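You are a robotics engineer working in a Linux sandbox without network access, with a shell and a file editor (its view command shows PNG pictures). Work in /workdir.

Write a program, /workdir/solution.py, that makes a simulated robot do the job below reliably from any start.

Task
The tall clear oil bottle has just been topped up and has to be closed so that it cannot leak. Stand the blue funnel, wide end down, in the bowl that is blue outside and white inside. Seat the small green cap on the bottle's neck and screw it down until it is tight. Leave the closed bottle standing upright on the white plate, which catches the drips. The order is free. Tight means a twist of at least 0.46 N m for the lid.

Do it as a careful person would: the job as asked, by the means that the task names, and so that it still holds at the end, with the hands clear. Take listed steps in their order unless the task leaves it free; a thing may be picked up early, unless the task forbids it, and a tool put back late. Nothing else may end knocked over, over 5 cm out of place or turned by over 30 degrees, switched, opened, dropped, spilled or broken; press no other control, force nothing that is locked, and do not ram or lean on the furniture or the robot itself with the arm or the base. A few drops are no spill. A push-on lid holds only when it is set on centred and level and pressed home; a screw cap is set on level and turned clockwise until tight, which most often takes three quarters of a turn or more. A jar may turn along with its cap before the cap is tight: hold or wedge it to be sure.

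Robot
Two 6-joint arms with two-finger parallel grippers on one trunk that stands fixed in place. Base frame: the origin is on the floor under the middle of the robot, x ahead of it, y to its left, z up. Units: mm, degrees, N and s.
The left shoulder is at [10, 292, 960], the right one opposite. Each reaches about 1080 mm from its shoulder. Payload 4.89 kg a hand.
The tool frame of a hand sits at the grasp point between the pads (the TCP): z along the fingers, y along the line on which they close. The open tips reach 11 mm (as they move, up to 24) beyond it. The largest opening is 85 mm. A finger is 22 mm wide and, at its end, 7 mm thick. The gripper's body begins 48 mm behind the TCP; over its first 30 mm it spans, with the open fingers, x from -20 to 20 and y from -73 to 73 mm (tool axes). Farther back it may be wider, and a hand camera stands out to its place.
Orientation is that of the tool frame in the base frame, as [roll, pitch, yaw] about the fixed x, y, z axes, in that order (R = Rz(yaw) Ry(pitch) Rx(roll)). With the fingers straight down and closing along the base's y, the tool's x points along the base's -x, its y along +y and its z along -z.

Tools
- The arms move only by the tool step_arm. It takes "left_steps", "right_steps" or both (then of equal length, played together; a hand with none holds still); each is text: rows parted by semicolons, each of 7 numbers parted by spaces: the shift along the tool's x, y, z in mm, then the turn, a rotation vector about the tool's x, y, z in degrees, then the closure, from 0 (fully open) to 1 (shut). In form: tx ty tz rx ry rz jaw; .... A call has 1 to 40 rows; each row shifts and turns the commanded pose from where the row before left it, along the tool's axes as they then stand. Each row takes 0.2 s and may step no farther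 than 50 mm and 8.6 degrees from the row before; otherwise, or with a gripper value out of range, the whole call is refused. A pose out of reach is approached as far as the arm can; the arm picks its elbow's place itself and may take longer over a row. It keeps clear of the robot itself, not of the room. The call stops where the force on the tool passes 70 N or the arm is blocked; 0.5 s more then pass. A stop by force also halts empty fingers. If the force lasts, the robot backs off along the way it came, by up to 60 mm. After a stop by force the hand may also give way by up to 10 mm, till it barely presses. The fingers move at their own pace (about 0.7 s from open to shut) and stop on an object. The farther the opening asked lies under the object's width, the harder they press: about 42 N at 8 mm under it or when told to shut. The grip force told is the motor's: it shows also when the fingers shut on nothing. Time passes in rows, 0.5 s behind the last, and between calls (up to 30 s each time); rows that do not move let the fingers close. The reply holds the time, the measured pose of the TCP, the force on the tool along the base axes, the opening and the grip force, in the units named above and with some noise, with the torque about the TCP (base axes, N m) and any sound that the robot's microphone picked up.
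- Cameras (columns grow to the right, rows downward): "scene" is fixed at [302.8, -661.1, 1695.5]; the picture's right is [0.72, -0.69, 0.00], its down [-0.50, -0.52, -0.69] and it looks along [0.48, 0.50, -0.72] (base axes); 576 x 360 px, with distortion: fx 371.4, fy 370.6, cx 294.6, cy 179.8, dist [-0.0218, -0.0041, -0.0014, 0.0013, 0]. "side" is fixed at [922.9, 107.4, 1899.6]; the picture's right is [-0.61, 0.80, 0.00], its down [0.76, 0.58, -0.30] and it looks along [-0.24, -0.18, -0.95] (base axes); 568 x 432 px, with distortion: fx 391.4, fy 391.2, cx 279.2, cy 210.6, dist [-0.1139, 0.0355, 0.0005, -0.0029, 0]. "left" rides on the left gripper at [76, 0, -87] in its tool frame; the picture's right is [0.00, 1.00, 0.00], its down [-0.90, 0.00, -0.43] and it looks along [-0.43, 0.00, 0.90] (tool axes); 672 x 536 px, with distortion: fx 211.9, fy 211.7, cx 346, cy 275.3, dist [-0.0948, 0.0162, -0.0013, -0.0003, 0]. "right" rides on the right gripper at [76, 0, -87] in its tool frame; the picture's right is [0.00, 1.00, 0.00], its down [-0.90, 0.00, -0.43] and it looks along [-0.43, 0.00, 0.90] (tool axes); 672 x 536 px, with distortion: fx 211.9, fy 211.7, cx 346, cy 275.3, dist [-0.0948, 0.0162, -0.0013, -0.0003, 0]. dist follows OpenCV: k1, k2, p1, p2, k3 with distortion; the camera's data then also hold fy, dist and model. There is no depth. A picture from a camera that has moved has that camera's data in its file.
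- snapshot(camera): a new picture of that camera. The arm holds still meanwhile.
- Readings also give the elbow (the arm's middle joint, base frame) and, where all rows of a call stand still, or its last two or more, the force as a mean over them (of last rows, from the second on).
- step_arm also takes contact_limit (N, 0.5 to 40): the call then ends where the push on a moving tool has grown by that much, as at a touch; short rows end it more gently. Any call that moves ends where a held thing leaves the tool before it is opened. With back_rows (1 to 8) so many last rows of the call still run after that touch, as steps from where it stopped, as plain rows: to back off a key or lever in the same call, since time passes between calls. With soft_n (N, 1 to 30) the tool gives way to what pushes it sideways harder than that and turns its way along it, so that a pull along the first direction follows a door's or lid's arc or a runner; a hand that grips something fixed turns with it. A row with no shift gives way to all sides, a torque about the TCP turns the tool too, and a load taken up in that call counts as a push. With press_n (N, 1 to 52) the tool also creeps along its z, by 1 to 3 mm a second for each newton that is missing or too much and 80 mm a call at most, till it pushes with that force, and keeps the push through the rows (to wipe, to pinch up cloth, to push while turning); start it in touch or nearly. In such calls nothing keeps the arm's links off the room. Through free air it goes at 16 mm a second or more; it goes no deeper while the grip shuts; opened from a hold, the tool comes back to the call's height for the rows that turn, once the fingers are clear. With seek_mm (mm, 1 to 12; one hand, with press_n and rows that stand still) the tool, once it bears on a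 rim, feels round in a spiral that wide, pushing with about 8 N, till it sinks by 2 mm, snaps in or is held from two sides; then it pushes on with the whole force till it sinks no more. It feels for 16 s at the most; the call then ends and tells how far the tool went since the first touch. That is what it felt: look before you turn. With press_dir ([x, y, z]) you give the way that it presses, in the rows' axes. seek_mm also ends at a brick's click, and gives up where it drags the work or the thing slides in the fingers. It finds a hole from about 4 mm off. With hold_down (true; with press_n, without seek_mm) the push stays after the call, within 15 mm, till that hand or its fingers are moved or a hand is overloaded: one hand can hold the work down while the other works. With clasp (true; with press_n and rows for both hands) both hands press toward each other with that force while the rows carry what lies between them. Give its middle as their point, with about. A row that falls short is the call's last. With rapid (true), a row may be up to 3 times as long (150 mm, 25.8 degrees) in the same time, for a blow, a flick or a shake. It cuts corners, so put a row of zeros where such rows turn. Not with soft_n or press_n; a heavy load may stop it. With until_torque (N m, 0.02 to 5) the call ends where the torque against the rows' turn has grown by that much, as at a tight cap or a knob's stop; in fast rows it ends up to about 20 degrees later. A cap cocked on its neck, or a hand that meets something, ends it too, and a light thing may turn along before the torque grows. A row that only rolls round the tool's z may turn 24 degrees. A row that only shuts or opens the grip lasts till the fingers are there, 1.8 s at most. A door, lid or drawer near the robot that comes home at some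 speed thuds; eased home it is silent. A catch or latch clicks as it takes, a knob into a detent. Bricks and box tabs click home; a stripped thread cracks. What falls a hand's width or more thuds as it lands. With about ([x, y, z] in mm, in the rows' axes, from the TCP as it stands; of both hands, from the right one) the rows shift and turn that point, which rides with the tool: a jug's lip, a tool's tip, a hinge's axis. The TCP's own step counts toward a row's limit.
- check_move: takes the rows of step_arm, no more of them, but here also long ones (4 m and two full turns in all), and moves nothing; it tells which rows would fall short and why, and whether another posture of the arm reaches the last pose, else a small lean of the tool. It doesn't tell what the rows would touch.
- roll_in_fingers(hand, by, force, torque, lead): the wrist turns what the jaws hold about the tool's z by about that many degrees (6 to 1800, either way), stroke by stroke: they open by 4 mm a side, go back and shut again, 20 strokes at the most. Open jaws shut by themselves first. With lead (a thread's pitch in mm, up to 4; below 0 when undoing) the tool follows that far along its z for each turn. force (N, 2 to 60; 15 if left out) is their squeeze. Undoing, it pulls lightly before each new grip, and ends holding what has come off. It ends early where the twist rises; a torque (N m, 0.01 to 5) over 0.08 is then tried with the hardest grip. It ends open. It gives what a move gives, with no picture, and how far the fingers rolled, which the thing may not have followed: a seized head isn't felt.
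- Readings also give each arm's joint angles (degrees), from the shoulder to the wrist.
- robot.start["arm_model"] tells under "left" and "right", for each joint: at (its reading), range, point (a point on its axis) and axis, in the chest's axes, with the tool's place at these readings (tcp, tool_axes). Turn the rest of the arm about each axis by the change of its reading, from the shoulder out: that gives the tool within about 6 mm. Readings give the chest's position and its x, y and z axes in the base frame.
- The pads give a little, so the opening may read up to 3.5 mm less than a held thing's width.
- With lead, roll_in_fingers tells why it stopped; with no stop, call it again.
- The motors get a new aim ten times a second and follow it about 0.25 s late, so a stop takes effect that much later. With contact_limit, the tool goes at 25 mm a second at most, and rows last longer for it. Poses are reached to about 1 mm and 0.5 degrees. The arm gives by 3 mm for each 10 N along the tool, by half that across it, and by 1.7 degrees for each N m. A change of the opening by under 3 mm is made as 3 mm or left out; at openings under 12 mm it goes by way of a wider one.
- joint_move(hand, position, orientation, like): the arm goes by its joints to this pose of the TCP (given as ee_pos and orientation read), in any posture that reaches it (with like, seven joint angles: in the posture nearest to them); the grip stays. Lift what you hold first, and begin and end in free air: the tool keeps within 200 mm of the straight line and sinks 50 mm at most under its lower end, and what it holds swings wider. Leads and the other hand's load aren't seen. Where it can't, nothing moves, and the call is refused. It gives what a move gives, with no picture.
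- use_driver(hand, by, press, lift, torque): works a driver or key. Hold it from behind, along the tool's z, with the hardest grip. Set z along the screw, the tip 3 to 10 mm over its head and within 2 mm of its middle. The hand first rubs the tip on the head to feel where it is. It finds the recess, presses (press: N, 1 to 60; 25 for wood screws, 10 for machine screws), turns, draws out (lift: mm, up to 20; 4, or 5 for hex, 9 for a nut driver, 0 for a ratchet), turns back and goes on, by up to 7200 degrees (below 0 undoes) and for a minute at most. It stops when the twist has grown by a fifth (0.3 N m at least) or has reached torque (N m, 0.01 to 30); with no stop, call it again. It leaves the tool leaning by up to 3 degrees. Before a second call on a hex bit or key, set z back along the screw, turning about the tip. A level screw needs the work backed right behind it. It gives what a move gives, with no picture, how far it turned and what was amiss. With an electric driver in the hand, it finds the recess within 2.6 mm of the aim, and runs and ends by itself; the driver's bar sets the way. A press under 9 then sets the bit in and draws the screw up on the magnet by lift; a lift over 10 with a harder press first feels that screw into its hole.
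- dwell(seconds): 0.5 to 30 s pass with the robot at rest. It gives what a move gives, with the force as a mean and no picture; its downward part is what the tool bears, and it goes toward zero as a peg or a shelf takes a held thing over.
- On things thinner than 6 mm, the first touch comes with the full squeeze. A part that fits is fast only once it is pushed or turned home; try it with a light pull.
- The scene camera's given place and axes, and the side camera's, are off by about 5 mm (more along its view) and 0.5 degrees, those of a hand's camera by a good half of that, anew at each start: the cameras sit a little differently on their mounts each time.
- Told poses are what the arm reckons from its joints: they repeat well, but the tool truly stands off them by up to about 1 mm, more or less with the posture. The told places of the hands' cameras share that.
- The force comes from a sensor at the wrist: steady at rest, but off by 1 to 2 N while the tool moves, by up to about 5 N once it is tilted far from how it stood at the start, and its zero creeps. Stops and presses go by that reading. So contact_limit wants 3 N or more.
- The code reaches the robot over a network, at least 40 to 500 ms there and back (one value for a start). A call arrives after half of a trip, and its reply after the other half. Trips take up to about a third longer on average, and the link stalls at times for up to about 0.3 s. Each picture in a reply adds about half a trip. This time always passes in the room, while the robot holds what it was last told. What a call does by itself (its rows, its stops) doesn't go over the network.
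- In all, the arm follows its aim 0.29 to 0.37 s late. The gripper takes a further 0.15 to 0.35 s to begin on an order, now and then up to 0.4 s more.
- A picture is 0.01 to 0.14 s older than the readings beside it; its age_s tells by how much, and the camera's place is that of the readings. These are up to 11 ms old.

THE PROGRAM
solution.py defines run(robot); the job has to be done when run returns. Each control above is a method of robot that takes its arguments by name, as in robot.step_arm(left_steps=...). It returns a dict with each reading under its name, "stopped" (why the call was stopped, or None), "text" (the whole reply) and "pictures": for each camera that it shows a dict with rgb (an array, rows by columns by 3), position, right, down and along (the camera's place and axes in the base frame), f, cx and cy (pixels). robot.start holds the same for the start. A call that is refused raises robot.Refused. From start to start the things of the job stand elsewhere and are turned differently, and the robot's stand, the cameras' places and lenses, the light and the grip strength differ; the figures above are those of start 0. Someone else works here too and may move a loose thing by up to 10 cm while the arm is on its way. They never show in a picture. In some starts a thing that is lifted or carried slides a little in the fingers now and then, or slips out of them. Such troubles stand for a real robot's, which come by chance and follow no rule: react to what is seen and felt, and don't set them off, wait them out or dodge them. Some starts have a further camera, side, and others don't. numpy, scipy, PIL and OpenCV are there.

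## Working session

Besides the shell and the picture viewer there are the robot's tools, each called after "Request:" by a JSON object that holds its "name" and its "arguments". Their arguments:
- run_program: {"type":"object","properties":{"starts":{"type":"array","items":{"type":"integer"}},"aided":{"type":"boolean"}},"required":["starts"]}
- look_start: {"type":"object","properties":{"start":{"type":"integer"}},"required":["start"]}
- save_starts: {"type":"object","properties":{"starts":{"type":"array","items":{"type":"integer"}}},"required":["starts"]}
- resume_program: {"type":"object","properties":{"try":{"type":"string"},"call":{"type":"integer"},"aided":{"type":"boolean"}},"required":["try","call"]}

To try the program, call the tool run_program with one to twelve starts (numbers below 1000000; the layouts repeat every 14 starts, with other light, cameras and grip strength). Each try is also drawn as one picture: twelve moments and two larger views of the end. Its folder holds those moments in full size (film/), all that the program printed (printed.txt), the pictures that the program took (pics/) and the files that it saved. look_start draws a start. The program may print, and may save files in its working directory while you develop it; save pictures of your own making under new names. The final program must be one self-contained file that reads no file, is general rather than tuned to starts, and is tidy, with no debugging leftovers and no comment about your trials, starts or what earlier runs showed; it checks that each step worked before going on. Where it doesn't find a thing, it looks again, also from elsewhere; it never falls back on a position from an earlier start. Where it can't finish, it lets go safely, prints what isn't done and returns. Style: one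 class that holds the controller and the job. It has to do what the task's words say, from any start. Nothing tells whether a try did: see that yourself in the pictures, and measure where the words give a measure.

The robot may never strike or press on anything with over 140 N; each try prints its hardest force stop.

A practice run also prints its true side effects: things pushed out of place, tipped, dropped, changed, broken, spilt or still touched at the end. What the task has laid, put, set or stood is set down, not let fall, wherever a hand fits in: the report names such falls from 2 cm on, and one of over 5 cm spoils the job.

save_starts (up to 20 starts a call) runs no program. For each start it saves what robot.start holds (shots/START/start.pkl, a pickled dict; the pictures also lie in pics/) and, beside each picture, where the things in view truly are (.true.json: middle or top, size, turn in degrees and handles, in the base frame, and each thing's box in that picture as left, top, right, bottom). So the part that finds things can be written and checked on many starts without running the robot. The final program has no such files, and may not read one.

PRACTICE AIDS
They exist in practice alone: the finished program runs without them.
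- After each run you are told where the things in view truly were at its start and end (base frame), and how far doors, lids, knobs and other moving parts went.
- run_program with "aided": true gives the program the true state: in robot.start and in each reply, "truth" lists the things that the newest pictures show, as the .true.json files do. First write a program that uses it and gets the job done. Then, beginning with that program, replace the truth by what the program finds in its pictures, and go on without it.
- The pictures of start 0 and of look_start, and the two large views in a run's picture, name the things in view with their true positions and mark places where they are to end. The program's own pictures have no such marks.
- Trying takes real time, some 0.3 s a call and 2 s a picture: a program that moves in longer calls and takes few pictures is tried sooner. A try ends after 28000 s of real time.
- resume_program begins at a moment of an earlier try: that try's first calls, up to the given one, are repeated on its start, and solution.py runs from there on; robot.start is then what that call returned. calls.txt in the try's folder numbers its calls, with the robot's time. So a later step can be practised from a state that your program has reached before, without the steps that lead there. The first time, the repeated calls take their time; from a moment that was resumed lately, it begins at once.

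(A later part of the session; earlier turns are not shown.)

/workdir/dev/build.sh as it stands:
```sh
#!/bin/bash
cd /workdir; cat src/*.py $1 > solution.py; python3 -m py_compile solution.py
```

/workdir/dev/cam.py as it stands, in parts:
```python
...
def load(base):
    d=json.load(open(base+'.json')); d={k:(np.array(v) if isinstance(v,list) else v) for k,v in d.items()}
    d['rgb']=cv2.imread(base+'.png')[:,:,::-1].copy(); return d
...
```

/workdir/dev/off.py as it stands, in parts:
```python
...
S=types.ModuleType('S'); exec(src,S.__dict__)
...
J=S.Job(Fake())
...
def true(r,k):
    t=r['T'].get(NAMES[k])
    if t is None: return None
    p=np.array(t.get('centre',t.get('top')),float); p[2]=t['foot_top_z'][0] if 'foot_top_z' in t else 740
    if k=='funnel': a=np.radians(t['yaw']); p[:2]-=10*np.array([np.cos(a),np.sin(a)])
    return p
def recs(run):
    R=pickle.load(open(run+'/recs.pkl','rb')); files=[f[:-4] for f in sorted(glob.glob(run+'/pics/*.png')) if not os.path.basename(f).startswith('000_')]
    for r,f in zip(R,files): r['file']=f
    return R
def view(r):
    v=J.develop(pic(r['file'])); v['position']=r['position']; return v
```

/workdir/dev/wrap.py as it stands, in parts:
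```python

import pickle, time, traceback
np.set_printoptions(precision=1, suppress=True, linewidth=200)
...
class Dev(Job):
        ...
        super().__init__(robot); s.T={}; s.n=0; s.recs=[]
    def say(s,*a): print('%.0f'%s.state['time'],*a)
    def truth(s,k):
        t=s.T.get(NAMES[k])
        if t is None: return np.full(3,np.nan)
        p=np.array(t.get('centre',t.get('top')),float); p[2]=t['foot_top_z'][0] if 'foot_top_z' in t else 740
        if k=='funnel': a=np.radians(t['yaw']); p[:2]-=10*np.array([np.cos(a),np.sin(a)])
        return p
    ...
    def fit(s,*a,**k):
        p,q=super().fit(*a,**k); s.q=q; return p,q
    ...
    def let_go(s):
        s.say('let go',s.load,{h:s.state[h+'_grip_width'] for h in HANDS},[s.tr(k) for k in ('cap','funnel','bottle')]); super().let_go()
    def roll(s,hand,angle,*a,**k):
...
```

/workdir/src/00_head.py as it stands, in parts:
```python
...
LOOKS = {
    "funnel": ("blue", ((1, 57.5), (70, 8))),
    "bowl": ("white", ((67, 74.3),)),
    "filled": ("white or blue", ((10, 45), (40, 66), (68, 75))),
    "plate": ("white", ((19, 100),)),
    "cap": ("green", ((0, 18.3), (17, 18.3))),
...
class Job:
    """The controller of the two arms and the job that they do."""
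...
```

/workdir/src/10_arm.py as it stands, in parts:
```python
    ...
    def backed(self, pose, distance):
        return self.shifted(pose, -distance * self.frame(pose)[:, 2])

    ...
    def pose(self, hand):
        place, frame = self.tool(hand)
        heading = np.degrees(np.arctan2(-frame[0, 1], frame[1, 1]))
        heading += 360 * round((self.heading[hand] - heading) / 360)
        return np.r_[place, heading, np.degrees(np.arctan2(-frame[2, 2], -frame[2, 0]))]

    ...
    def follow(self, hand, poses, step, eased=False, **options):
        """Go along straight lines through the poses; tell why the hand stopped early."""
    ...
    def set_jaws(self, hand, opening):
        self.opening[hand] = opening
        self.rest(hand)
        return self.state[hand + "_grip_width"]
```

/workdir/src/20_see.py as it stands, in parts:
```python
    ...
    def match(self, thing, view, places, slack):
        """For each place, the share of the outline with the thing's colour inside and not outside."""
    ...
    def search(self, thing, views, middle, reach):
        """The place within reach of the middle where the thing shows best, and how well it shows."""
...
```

```bash
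cd /workdir && grep -v "locate \(bowl\|cap\|bottle\|plate\|funnel\) \[\|roll" runs/015_start48/printed.txt | cut -c1-230 | head -60; echo; grep -v "locate \(bowl\|cap\|bottle\|plate\|funnel\) \[\|roll" runs/015_start47/printed.txt | cut -c1-230 | head -36
```

```text
4 survey plate[-13.   4.] bowl[-16.  -4.] bottle[-10.  -4.] funnel[-11.3  -1.4] cap[nan nan] missing [] on neck False | funnel:[734.3 193.4 740. ] yaw 159.0 tilt 0 bottle tilt 0
20 table 740.0
25 survey plate[-7. -2.] bowl[-7.  2.] bottle[-4. -4.] funnel[-8.3  1.6] cap[nan nan] missing [] on neck False | funnel:[734.3 193.4 740. ] yaw 159.0 tilt 0 bottle tilt 0
42 round left funnel err [-0.6  1.1  0. ] mount [-6.   1.5  3.5]
60 round right cap err [ 0.5 -0.5  0. ] mount [-0.4 -0.2 -2.1]
66 close_in funnel left [733.7 194.5 845.  -18.5  75. ]
75 tab 160 true 159.0
78 grip left spout 18.0 40.7 [734.3 194.7 845.1 -18.5  75. ]
87 lined up; foot err [-3.7  0.6 10. ] funnel:[811.  423.8 830. ] yaw 179.0 tilt 0 bowl:[799. 424. 740.] yaw 124.0 tilt None
92 touch left [810.1 422.9 903.8   0.7  75.2] True [-1.2, -0.8, 1.1]
94 lined up; foot err [-3.3  1.2  9.9] funnel:[811.  422.7 829. ] yaw 178.0 tilt 0 bowl:[800. 424. 740.] yaw 124.0 tilt None
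99 touch left [810.2 422.9 903.5   0.2  75.1] True [-1.0, -0.7, 1.5]
100 lined up; foot err [-3.3  1.2  9.5] funnel:[811.  422.8 830. ] yaw 179.0 tilt 0 bowl:[800. 424. 740.] yaw 124.0 tilt None
105 touch left [810.4 423.2 903.5   0.7  75. ] True [-1.1, -0.6, 0.4]
Setback: the funnel does not go into the bowl.
107 let go {'left': ('funnel', array([ -2.8,   1.1, -95.5])), 'right': None} {'left': 18.0, 'right': 85.2} ['cap:[ 780. -150.  740.] yaw -90.0 tilt 0', 'funnel:[811.  422.8 830. ] yaw 179.0 tilt 0', 'bottle:[943. -47. 740.] yaw -8
117 touch left [736.2 193.3 845.5   0.2  74.8] True [0.3, -0.9, 1.5]
126 survey plate[-4. -2.] bowl[-4.2  3.2] bottle[-1. -1.] funnel[-2.4  1.3] cap[-2.5 -0.5] missing [] on neck False | funnel:[736.8 193.3 740. ] yaw 170.0 tilt 0 bottle tilt 0
129 close_in funnel left [734.5 194.6 845.  -18.5  75. ]
138 tab 170 true 170.0
141 grip left spout 18.0 40.6 [738.  194.  845.3 -18.5  74.9]
149 lined up; foot err [-3.8  1.5 11.8] funnel:[812.7 424.6 806. ] yaw -165.0 tilt 1 bowl:[800. 424. 740.] yaw 124.0 tilt None
152 touch left [812.8 424.7 926.9   0.6  75.2] True [-1.1, -0.9, 0.5]
153 lined up; foot err [-4.   1.1 10.8] funnel:[812.7 425.6 806. ] yaw -165.0 tilt 1 bowl:[801. 424. 740.] yaw 124.0 tilt None
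155 touch left [813.2 424.9 926.7   0.6  75.2] True [-0.8, -0.7, 0.7]
156 lined up; foot err [-4.4  0.8 10.9] funnel:[812.7 424.6 806. ] yaw -165.0 tilt 1 bowl:[801. 425. 740.] yaw 123.0 tilt None
159 touch left [812.8 424.8 926.5   0.6  74.9] True [-1.0, -0.4, 0.8]
Setback: the funnel does not go into the bowl.
160 let go {'left': ('funnel', array([  -4.8,    0.4, -117.8])), 'right': None} {'left': 16.0, 'right': 85.2} ['cap:[ 780. -150.  740.] yaw -90.0 tilt 0', 'funnel:[812.7 424.6 806. ] yaw -165.0 tilt 1', 'bottle:[943. -47. 740.] ya
170 touch left [741.8 194.3 874.    0.6  74.6] True [0.6, -0.7, 1.2]
178 survey plate[-4. -2.] bowl[-4.6  3. ] bottle[-1. -1.] funnel[-4.1  2.4] cap[-2.5 -0.5] missing [] on neck False | funnel:[741.7 194.6 740. ] yaw -165.0 tilt 0 bottle tilt 0
182 close_in funnel left [737.5 197.  845.  -18.2  75. ]
191 tab -165 true -165.0
194 grip left spout 18.0 41.1 [741.6 194.7 845.3 -17.8  75. ]
202 lined up; foot err [-3.2  1.   9.8] funnel:[811.3 428.6 829. ] yaw -146.0 tilt 0 bowl:[801. 425. 740.] yaw 124.0 tilt None
206 touch left [810.8 429.  904.    0.3  75.1] True [-0.9, -1.2, 0.3]
210 lined up; foot err [-2.9  1.8 11.1] funnel:[811.3 427.6 828. ] yaw -146.0 tilt 1 bowl:[802. 425. 740.] yaw 124.0 tilt None
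215 touch left [811.7 428.2 904.3   0.8  75.1] True [0.5, -0.5, 1.3]
218 lined up; foot err [-3.2  1.2 10.6] funnel:[811.9 429.2 829. ] yaw -142.0 tilt 0 bowl:[802. 425. 740.] yaw 124.0 tilt None
223 touch left [811.3 429.1 903.4   0.8  75.2] True [0.1, -0.5, 1.1]
Setback: the funnel does not go into the bowl.
224 let go {'left': ('funnel', array([ -2.8,   1. , -95.7])), 'right': None} {'left': 18.0, 'right': 85.2} ['cap:[ 780. -150.  740.] yaw -90.0 tilt 0', 'funnel:[811.9 429.2 829. ] yaw -142.0 tilt 0', 'bottle:[943. -47. 740.] yaw -
234 touch left [745.5 194.3 852.    0.3  74.5] True [0.2, -0.5, 1.3]
242 survey plate[-4. -2.] bowl[-4.2  3. ] bottle[-1. -1.] funnel[-4.7  1.3] cap[-4.  -0.5] missing [] on neck False | funnel:[747.2 193.9 740. ] yaw -136.0 tilt 0 bottle tilt 0
246 close_in funnel left [742.5 195.3 845.  -18.2  75. ]
255 tab -135 true -136.0
258 grip left spout 18.4 41.1 [747.2 194.4 844.4 -18.2  75. ]
265 lined up; foot err [-2.7  1.  10.2] funnel:[807.1 432.1 830. ] yaw -114.0 tilt 0 bowl:[802. 425. 740.] yaw 124.0 tilt None
270 touch left [808.3 433.3 902.7   0.3  74.9] True [-0.1, -0.1, 0.9]
272 lined up; foot err [-2.8  1.3 10. ] funnel:[807.9 432.2 830. ] yaw -113.0 tilt 0 bowl:[802. 425. 740.] yaw 124.0 tilt None
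277 touch left [808.5 433.2 902.8   0.7  74.9] True [0.7, 0.0, 0.8]
278 lined up; foot err [-3.2  0.7  9.6] funnel:[807.9 433.2 831. ] yaw -113.0 tilt 0 bowl:[802. 425. 740.] yaw 124.0 tilt None
284 touch left [808.3 433.3 902.    0.8  75.3] True [0.6, -0.1, 1.4]
Setback: the funnel does not go into the bowl.
285 let go {'left': ('funnel', array([ -3.6,   0.9, -94.9])), 'right': None} {'left': 18.0, 'right': 85.2} ['cap:[ 780. -150.  740.] yaw -90.0 tilt 0', 'funnel:[807.9 433.2 831. ] yaw -113.0 tilt 0', 'bottle:[943. -47. 740.] yaw -
295 touch left [751.  194.  847.4   0.7  74.9] True [-0.2, -0.3, 1.1]
303 survey plate[-4. -2.] bowl[-4.3  2.8] bottle[-1. -1.] funnel[-4.1  1.1] cap[-4.  -0.5] missing [] on neck False | funnel:[751.8 193.6 740. ] yaw -106.0 tilt 0 bottle tilt 0
307 close_in funnel left [747.6 194.7 845.  -18.1  75. ]
316 tab -105 true -106.0
319 grip left spout 18.4 41.1 [752.4 194.5 845.  -18.4  74.8]

4 survey plate[-4.  5.] bowl[-4. -3.] bottle[ 0. -3.] funnel[-2.3 -4.8] cap[nan nan] missing [] on neck False | funnel:[914.3 121.8 740. ] yaw 55.0 tilt 0 bottle tilt 0
21 table 740.7
26 survey plate[ 2. -4.] bowl[ 2. -3.] bottle[6. 0.] funnel[ 0.7 -4.8] cap[nan nan] missing [] on neck False | funnel:[914.3 121.8 740. ] yaw 55.0 tilt 0 bottle tilt 0
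46 round left bowl err [-0.  -0.7  0.7] mount [ 1.6 -1.4  1.1]
68 round right cap err [ 0.7 -1.1  0.7] mount [ 2.6  1.6 -5.3]
74 close_in funnel left [915.  117.  845.7 -19.5  75. ]
85 tab 60 true 55.0
89 grip left spout 17.6 29.7 [914.7 121.8 845.2 -19.6  74.8]
91 !! left ['stopped in row 7 (left hand): the held thing left the tool; the commanded pose is now the measured one']
Setback: the left hand stopped in row 7 (left hand): the held thing left the tool; the commanded pose is now the measured one.
91 let go {'left': ('funnel', array([  -0.,   -0., -105.])), 'right': None} {'left': 0.0, 'right': 85.1} ['cap:[ 780. -200.  740.] yaw -90.0 tilt 0', 'funnel:[914.3 121.8 740. ] yaw 55.0 tilt 0', 'bottle:[915. -54. 740.] yaw 23.0 
101 survey plate[-1. -4.] bowl[-0.  -0.7] bottle[3. 0.] funnel[-0.4 -0.6] cap[-0.8 -2.6] missing [] on neck False | funnel:[908.8 121.4 740. ] yaw 59.0 tilt 0 bottle tilt 0
105 close_in funnel left [908.4 120.8 845.7 -19.4  75. ]
Setback: the funnel has moved.
112 let go {'left': None, 'right': None} {'left': 55.3, 'right': 85.1} ['cap:[ 780. -200.  740.] yaw -90.0 tilt 0', 'funnel:[981.6  77.  740. ] yaw 64.0 tilt 0', 'bottle:[915. -54. 740.] yaw 23.0 tilt 0']
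118 survey plate[-1. -4.] bowl[-0.  -0.7] bottle[3. 0.] funnel[-1.3 -0.7] cap[ 0.7 -2.6] missing [] on neck False | funnel:[981.6  77.  740. ] yaw 64.0 tilt 0 bottle tilt 0
122 close_in funnel left [980.3  76.4 845.7 -20.5  62. ]
133 tab 65 true 64.0
137 grip left spout 18.0 29.5 [980.8  76.7 846.1 -20.5  61.9]
144   locate failed bowl q 0.00 look 23 bowl:[787. 363. 740.] yaw -119.0 tilt None
Setback: the bowl is not where it was.
144 let go {'left': ('funnel', array([   0.1,   -0.8, -103.2])), 'right': None} {'left': 18.0, 'right': 85.1} ['cap:[ 780. -200.  740.] yaw -90.0 tilt 0', 'funnel:[787.3 363.2 829. ] yaw 80.0 tilt 0', 'bottle:[915. -54. 740.] yaw 
158 touch left [981.5  75.9 846.2  -4.4  62.1] True [0.0, 0.2, 0.2]
168 survey plate[-1. -4.] bowl[-0.  -0.7] bottle[6. 3.] funnel[-3.8 -2.9] cap[ 0.7 -2.6] missing [] on neck False | funnel:[982.3  76.2 740. ] yaw 80.0 tilt 0 bottle tilt 0
173 close_in funnel left [978.5  73.2 845.7 -20.7  62. ]
185 tab 80 true 80.0
190 grip left spout 17.6 29.7 [982.4  75.  846.3 -20.8  62. ]
200 lined up; foot err [ 1.7 -2.5  8. ] funnel:[787.2 356.1 812. ] yaw 97.0 tilt 3 bowl:[787. 363. 740.] yaw -119.0 tilt None
204 touch left [789.  354.9 918.7  -4.4  61.9] True [0.4, -1.3, 0.1]
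213 survey plate[-1. -4.] bowl[-2. -2.] bottle[6. 3.] funnel[ 0.8 -5. ] cap[ 0.7 -2.6] missing [] on neck False | funnel:[787.2 355.1 792. ] yaw 97.0 tilt 3 bottle tilt 0
218 carry right [ 921.   -51.  1016.7   23.2   55. ] [ 856.8  -66.5 1016.7   23.9   55. ] [ 792.7  -82.  1016.7   24.8   55. ]
218 close_in bottle right [ 921.   -51.  1002.7   23.2   55. ]
235 grip right neck 31.7 29.7 [ 919.4  -52.5 1002.7   22.9   55.1]
244 touch right [ 792.4  -82.  1002.7   24.7   55.3] True [2.3, -0.1, -5.8]
253 survey plate[-1. -4.] bowl[-2. -2.] bottle[5.4 3. ] funnel[ 0.8 -5. ] cap[-0.8 -2.6] missing [] on neck False | funnel:[787.2 355.1 792. ] yaw 97.0 tilt 3 bottle tilt 0
272 round right cap err [ 0.8 -0.8  0.7] mount [-0.4 -0.2 -0.2]
```

```bash
cd /workdir && for n in 43 44 45 49 50 51 52 53 54; do echo == $n; grep -A1 "Setback\|!!" runs/015_start$n/printed.txt | grep -v "let go\|^--" | cut -c1-200; done; tail -8 runs/015_start45/calls.txt
```

```text
== 43
Setback: the funnel has moved.
Setback: the right hand fell short of its aim.
== 44
Setback: the right hand fell short of its aim.
== 45
Setback: the right hand fell short of its aim.
== 49
Setback: the funnel has moved.
Setback: the right hand fell short of its aim.
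== 50
Setback: the right hand fell short of its aim.
== 51
Setback: the right hand fell short of its aim.
== 52
Setback: the right hand fell short of its aim.
== 53
Setback: the right hand fell short of its aim.
== 54
Setback: the right hand fell short of its aim.
119 219.6 s step_arm
120 221.4 s step_arm
121 223.9 s step_arm
122 225.7 s step_arm
123 228.6 s step_arm
124 230.6 s step_arm
125 233.5 s step_arm
126 235.7 s step_arm
```

```bash
cd /workdir && python3 - <<'E'
p='dev/wrap.py'; s=open(p).read()
s=s.replace("    def say(s,*a): print('%.0f'%s.state['time'],*a)","""    def say(s,*a):
        with open('log.txt','a') as f: print('%.0f'%s.state['time'],*a,file=f)
    def move(s,hand,*poses,**k):
        a=s.pose(hand)
        try: super().move(hand,*poses,**k)
        except RuntimeError as e: s.say('MOVE FAILED',e,'from',a,'goal',poses[-1],'at',s.pose(hand),s.state[hand+'_ft_force'],s.state['text'][-300:]); raise""")
s=s.replace("s.say('let go',","s.say('SETBACK',sys.exc_info()[1],'|',").replace("import pickle, time,","import sys, pickle, time,")
open(p,'w').write(s)
E
cat > dev/last.sh <<'E'
#!/bin/bash
d=${2:-$(ls -d /workdir/runs/* | tail -1)}; echo $d
cut -c1-${1:-200} $d/log.txt
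E
cat > /tmp/dbg.py <<'E'

def run(robot):
    j=Job(robot); j.heading['right']=-85; j.opening={'left':0,'right':0}
    for h,d in (('right',78),('left',100)):
        print(h,j.pose(h).round(1),j.state[h+'_ft_force']); j.set_jaws(h,85); print(j.pose(h).round(1),j.state[h+'_ft_force'],j.state[h+'_grip_width'],j.state['time'])
        g=j.backed(j.pose(h),d); print(j.follow(h,[g],15),g.round(1),j.pose(h).round(1),j.state['text'][-200:])
E
dev/build.sh /tmp/dbg.py; grep -n "21[5-9]\.\|22[0-9]\." runs/015_start53/calls.txt
```

```text
119:119 215.6 s step_arm
120:120 217.2 s step_arm
121:121 219.0 s step_arm
122:122 221.2 s step_arm
123:123 223.2 s step_arm
124:124 225.5 s step_arm
125:125 227.7 s step_arm
```

Request:
{"name": "resume_program", "arguments": {"try": "015_start53", "call": 121}}

```text
start 53: the program ran to its end; ended at 228 s after 4 calls; force stops 0; side effects: none; picture: runs/016_start53/film.png
truly, at the start (base frame, mm): funnel middle [686.0, 58.0, 802.0], turned 122.0 degrees; glaze bowl top [688.0, 398.0, 748.0], turned 30.0 degrees; sunflower oil bottle middle [832.0, 72.0, 876.0], turned 76.0 degrees; plate top [738.0, -491.0, 746.0], turned 125.0 degrees; lid middle [730.0, -200.0, 749.0], turned -90.0 degrees
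truly, at the end (base frame, mm): funnel middle [686.0, 398.0, 860.0], turned 154.0 degrees; glaze bowl top [687.0, 398.0, 748.0], turned 30.0 degrees; sunflower oil bottle middle [779.0, -36.0, 876.0], turned 62.0 degrees; plate top [738.0, -491.0, 746.0], turned 125.0 degrees; lid middle [779.0, -36.0, 1008.0], turned 172.0 degrees; cereal bowl middle [687.0, 398.0, 774.0], turned 30.0 degrees
right [ 779.2  -35.4 1022.5  -84.7   90.1] [-5.3, -0.8, 16.1]
[ 778.8  -35.3 1022.5  -84.1   90.1] [0.4, -0.6, 0.3] 85.2 221.6
None [ 778.8  -35.4 1100.5  -84.1   90.1] [ 779.7  -36.2 1092.1  -86.2   90.2] lbow: [363.2, -311.1, 1238.1]
right joints allow a turn about the tool's z of: [70.0, -280.0]
chest position: [-0.1, -0.2, 960.2]
chest axes: [[1.0, 0.0, 0.0001], [0.0, 1.0, 0.0], [-0.0001, 0.0, 1.0]]
left [780.8 -36.8 962.9 -32.2  19.3] [-0.3, 0.3, 7.2]
[780.9 -36.9 962.9 -32.2  19.4] [-1.7, 2.1, 2.9] 85.2 226.1
None [701.1  13.4 996.1 -32.2  19.4] [700.6  13.2 994.2 -32.2  19.8] lbow: [363.0, -311.1, 1237.0]
left joints allow a turn about the tool's z of: [170.0, -180.0]
chest position: [-0.2, -0.2, 960.2]
chest axes: [[1.0, 0.0, 0.0001], [0.0, 1.0, 0.0], [-0.0001, 0.0, 1.0]]
```

```bash
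cd /workdir && cat > /tmp/t11.py <<'E'
import sys; sys.path.insert(0,'/workdir/dev')
from off import *
J.table=740
data=[]
for run in sorted(glob.glob('runs/015_*')):
    for r in recs(run):
        c=r['caller']
        if r['cam']=='left' and ('line_up_funnel' in c or ('close_in' in c and 'stand_funnel' in c)):
            v=view(r); tcp,F=r['tool']; v['position']=tcp+F@[76.3,0,-86.9]
            data.append((run[-2:],'hand' if 'line_up_funnel' in c else 'near',{k:v[k] for k in ('position','right','down','along','f','fy','cx','cy','dist','blue')},true(r,'funnel'),view(r)['position']))
pickle.dump(data,open('/tmp/fun.pkl','wb'))
E
python3 /tmp/t11.py; cat > /tmp/t12.py <<'E'
import sys; sys.path.insert(0,'/workdir/dev')
from off import *
data=pickle.load(open('/tmp/fun.pkl','rb'))
for model in (((1,57.5),(70,8)),((0,57.5),(4,57.5),(70,8)),((0,57.5),(4,57.5),(74,9)),((0,57.5),(6,57.5),(74,9)),((0,58),(4,58),(78,9))):
  S.LOOKS['funnel']=('blue',model)
  for cal in (0,1):
    for kind in ('near','hand'):
        E={}
        for n,k,v,t,pos in data:
            if k==kind:
                if cal: v=dict(v,position=pos)
                p,q=J.fit('funnel',v,t,5)
                if q>.3: E.setdefault(n,[]).append(np.r_[p-t,q*100])
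        M=np.array([np.mean(e,0) for e in E.values()]); print(model,'cal' if cal else 'raw',kind,M.mean(0),M.std(0))
E
python3 /tmp/t12.py
```

```text
((1, 57.5), (70, 8)) raw near [-2.   0.   6.9 88.6] [3.5 2.4 3.6 2.9]
((1, 57.5), (70, 8)) raw hand [-0.6 -0.6  5.1 81.2] [3.7 1.9 3.2 5.6]
((1, 57.5), (70, 8)) cal near [-2.   0.8  6.7 88.6] [1.6 1.  3.2 2.9]
((1, 57.5), (70, 8)) cal hand [-0.9  0.   4.9 81.2] [2.  0.7 2.7 5.5]
((0, 57.5), (4, 57.5), (70, 8)) raw near [-1.4 -0.2  3.8 88.8] [3.5 2.4 3.3 2.3]
((0, 57.5), (4, 57.5), (70, 8)) raw hand [-0.1 -0.7  2.9 86.7] [3.7 2.  3.2 3.8]
((0, 57.5), (4, 57.5), (70, 8)) cal near [-1.4  0.6  3.6 88.7] [1.5 1.  2.8 2.3]
((0, 57.5), (4, 57.5), (70, 8)) cal hand [-0.4 -0.   2.6 86.7] [2.  0.7 2.6 3.8]
((0, 57.5), (4, 57.5), (74, 9)) raw near [-1.3 -0.3  3.5 86.3] [3.6 2.4 3.3 4.4]
((0, 57.5), (4, 57.5), (74, 9)) raw hand [-0.  -0.6  2.3 74.3] [3.8 2.  3.2 4.9]
((0, 57.5), (4, 57.5), (74, 9)) cal near [-1.4  0.5  3.3 86.4] [1.5 1.  2.9 4.1]
((0, 57.5), (4, 57.5), (74, 9)) cal hand [-0.3  0.   2.1 74.2] [2.1 0.8 2.7 4.9]
((0, 57.5), (6, 57.5), (74, 9)) raw near [-1.1 -0.4  1.7 87.1] [3.5 2.4 3.1 3.6]
((0, 57.5), (6, 57.5), (74, 9)) raw hand [ 0.3 -0.7  0.2 76.9] [3.8 2.  3.2 5.5]
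((0, 57.5), (6, 57.5), (74, 9)) cal near [-1.1  0.4  1.4 87.1] [1.4 1.  2.6 3.5]
((0, 57.5), (6, 57.5), (74, 9)) cal hand [ 0.  -0.   0.  76.7] [2.1 0.8 2.7 5.6]
((0, 58), (4, 58), (78, 9)) raw near [-0.6 -0.6  1.7 85.3] [3.5 2.4 3.1 4.2]
((0, 58), (4, 58), (78, 9)) raw hand [ 0.7 -0.7  1.4 71.4] [3.8 2.  3.3 5.1]
((0, 58), (4, 58), (78, 9)) cal near [-0.6  0.1  1.5 85.3] [1.4 1.  2.6 4.1]
((0, 58), (4, 58), (78, 9)) cal hand [ 0.4 -0.1  1.2 71.2] [2.1 0.8 2.7 5. ]
```

```bash
cd /workdir && cat > /tmp/t13.py <<'E'
import sys; sys.path.insert(0,'/workdir/dev')
from off import *
data=pickle.load(open('/tmp/fun.pkl','rb'))
S.LOOKS['funnel']=('blue',((0,57.5),(6,57.5),(70,8)))
E={}
for n,k,v,t,pos in data:
    p,q=J.fit('funnel',dict(v,position=pos),t,5)
    E.setdefault(n,[]).append(f'{k[0]}{p[2]-t[2]:.0f}')
for n,e in E.items(): print(n,' '.join(e))
R=recs('runs/015_start47'); r=R[22]; v=view(r); t=true(r,'bowl'); print(r['caller'],J.search('filled',[v],r['at']['bowl'],130),t,J.fit('bowl',v,r['at']['bowl'],0.3))
R2=recs('runs/015_start46'); 
cv2.imwrite('/tmp/a.png',np.hstack([v['rgb'][...,::-1],(np.dstack([v['white']]*3)*255).astype(np.uint8),view(R2[53])['rgb'][...,::-1]]))
E
python3 /tmp/t13.py
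```

```text
43 n2 n1 n1 h0 h-1
44 n-1 n-2 h-2 h-2
45 n3 n3 h2 h3
46 n-2 n-2 h-3 h-2
47 n1 n1 n1 n-1 n-0 n-0 h1 n-1 n-0 h4 h4
48 n7 n6 h7 h6 h6 h6 h5 n7 n7 h6 h7 h6 h6 n7 n7 h6 h6 h7 h7 h7 h6 n6 n7 h6 h6 h6 h5 n7 n6 h6 h6 h6
49 n-0 n0 n0 h0 h-0
50 n2 n2 h1 h1
51 n4 n5 h3 h4
52 n5 n4 h4 h4
53 n-1 n-1 h-1 h-1
54 n2 n2 h1 h-0
['<genexpr>', 'stand_funnel', 'line_up_funnel', 'line_up_funnel'] (array([817. , 365.3, 740.7]), np.float64(0.5741018652915955)) [787. 363. 740.] (array([788. , 362.1, 740.7]), np.float64(0.625))
```

View /tmp/a.png

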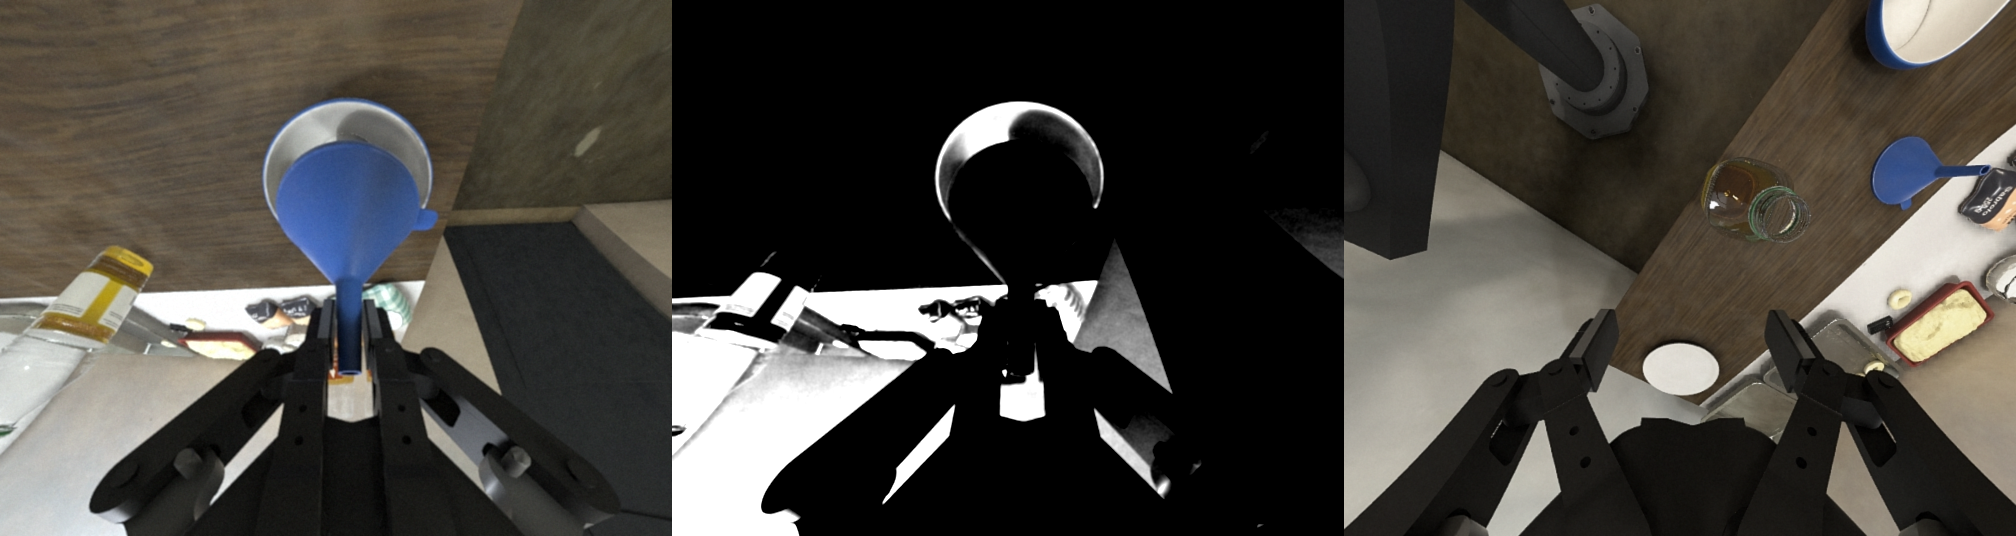

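```bash
cd /workdir && cat > /tmp/t14.py <<'E'
import sys; sys.path.insert(0,'/workdir/dev')
from off import *
J.table=740
for run in sorted(glob.glob('runs/01[45]_*')):
    o=run[-3:]
    for r in recs(run):
        if 'cap_in_hand' in r['caller']:
            v=view(r); tcp,F=r['tool']; t=F.T@(true(r,'cap')-tcp)
            d=np.arange(4,38,.5); sc=J.match('cap',v,tcp+d[:,None]*F[:,2],2.0)
            w=np.maximum(sc-0.8*sc.max(),0); e=w@d/w.sum()
            o+=f'  true {t[0]:.1f},{t[2]:.1f} est {e:.1f} ({e-t[2]:+.1f}) sc {sc.max():.2f}'
    print(o)
E
python3 /tmp/t14.py
```

```text
rt0  true 1.0,24.8 est 23.5 (-1.3) sc 0.54  true -0.1,22.0 est 20.3 (-1.7) sc 0.68
t43  true 0.2,25.7 est 22.1 (-3.6) sc 0.71  true 0.5,25.8 est 23.3 (-2.5) sc 0.89
t44  true -0.5,24.5 est 23.7 (-0.8) sc 0.84  true 0.1,24.8 est 23.9 (-0.9) sc 0.93
t45  true -1.2,23.6 est 20.6 (-3.0) sc 0.74  true -0.8,24.0 est 21.2 (-2.8) sc 0.84
t46
t47  true -0.3,25.4 est 23.5 (-1.9) sc 0.91  true 0.3,24.3 est 21.5 (-2.8) sc 0.80
t48  true 0.5,24.8 est 19.4 (-5.4) sc 0.75  true -0.2,25.0 est 21.1 (-3.9) sc 0.80
t49  true -0.0,24.3 est 24.3 (+0.0) sc 0.94  true -0.0,23.5 est 23.2 (-0.3) sc 0.83
t50  true 0.6,24.9 est 20.8 (-4.1) sc 0.60  true 0.6,25.0 est 21.8 (-3.2) sc 0.87
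t51  true 0.0,24.1 est 23.3 (-0.8) sc 0.79  true -0.0,24.2 est 24.4 (+0.2) sc 0.92
t52  true 0.7,24.7 est 23.8 (-0.9) sc 0.49  true 0.6,22.9 est 21.7 (-1.2) sc 0.72
t53  true -0.5,23.9 est 19.5 (-4.4) sc 0.77  true -0.1,23.8 est 19.9 (-3.9) sc 0.92
t54  true -0.5,24.9 est 21.8 (-3.1) sc 0.76  true -0.1,25.0 est 23.5 (-1.5) sc 0.89
```

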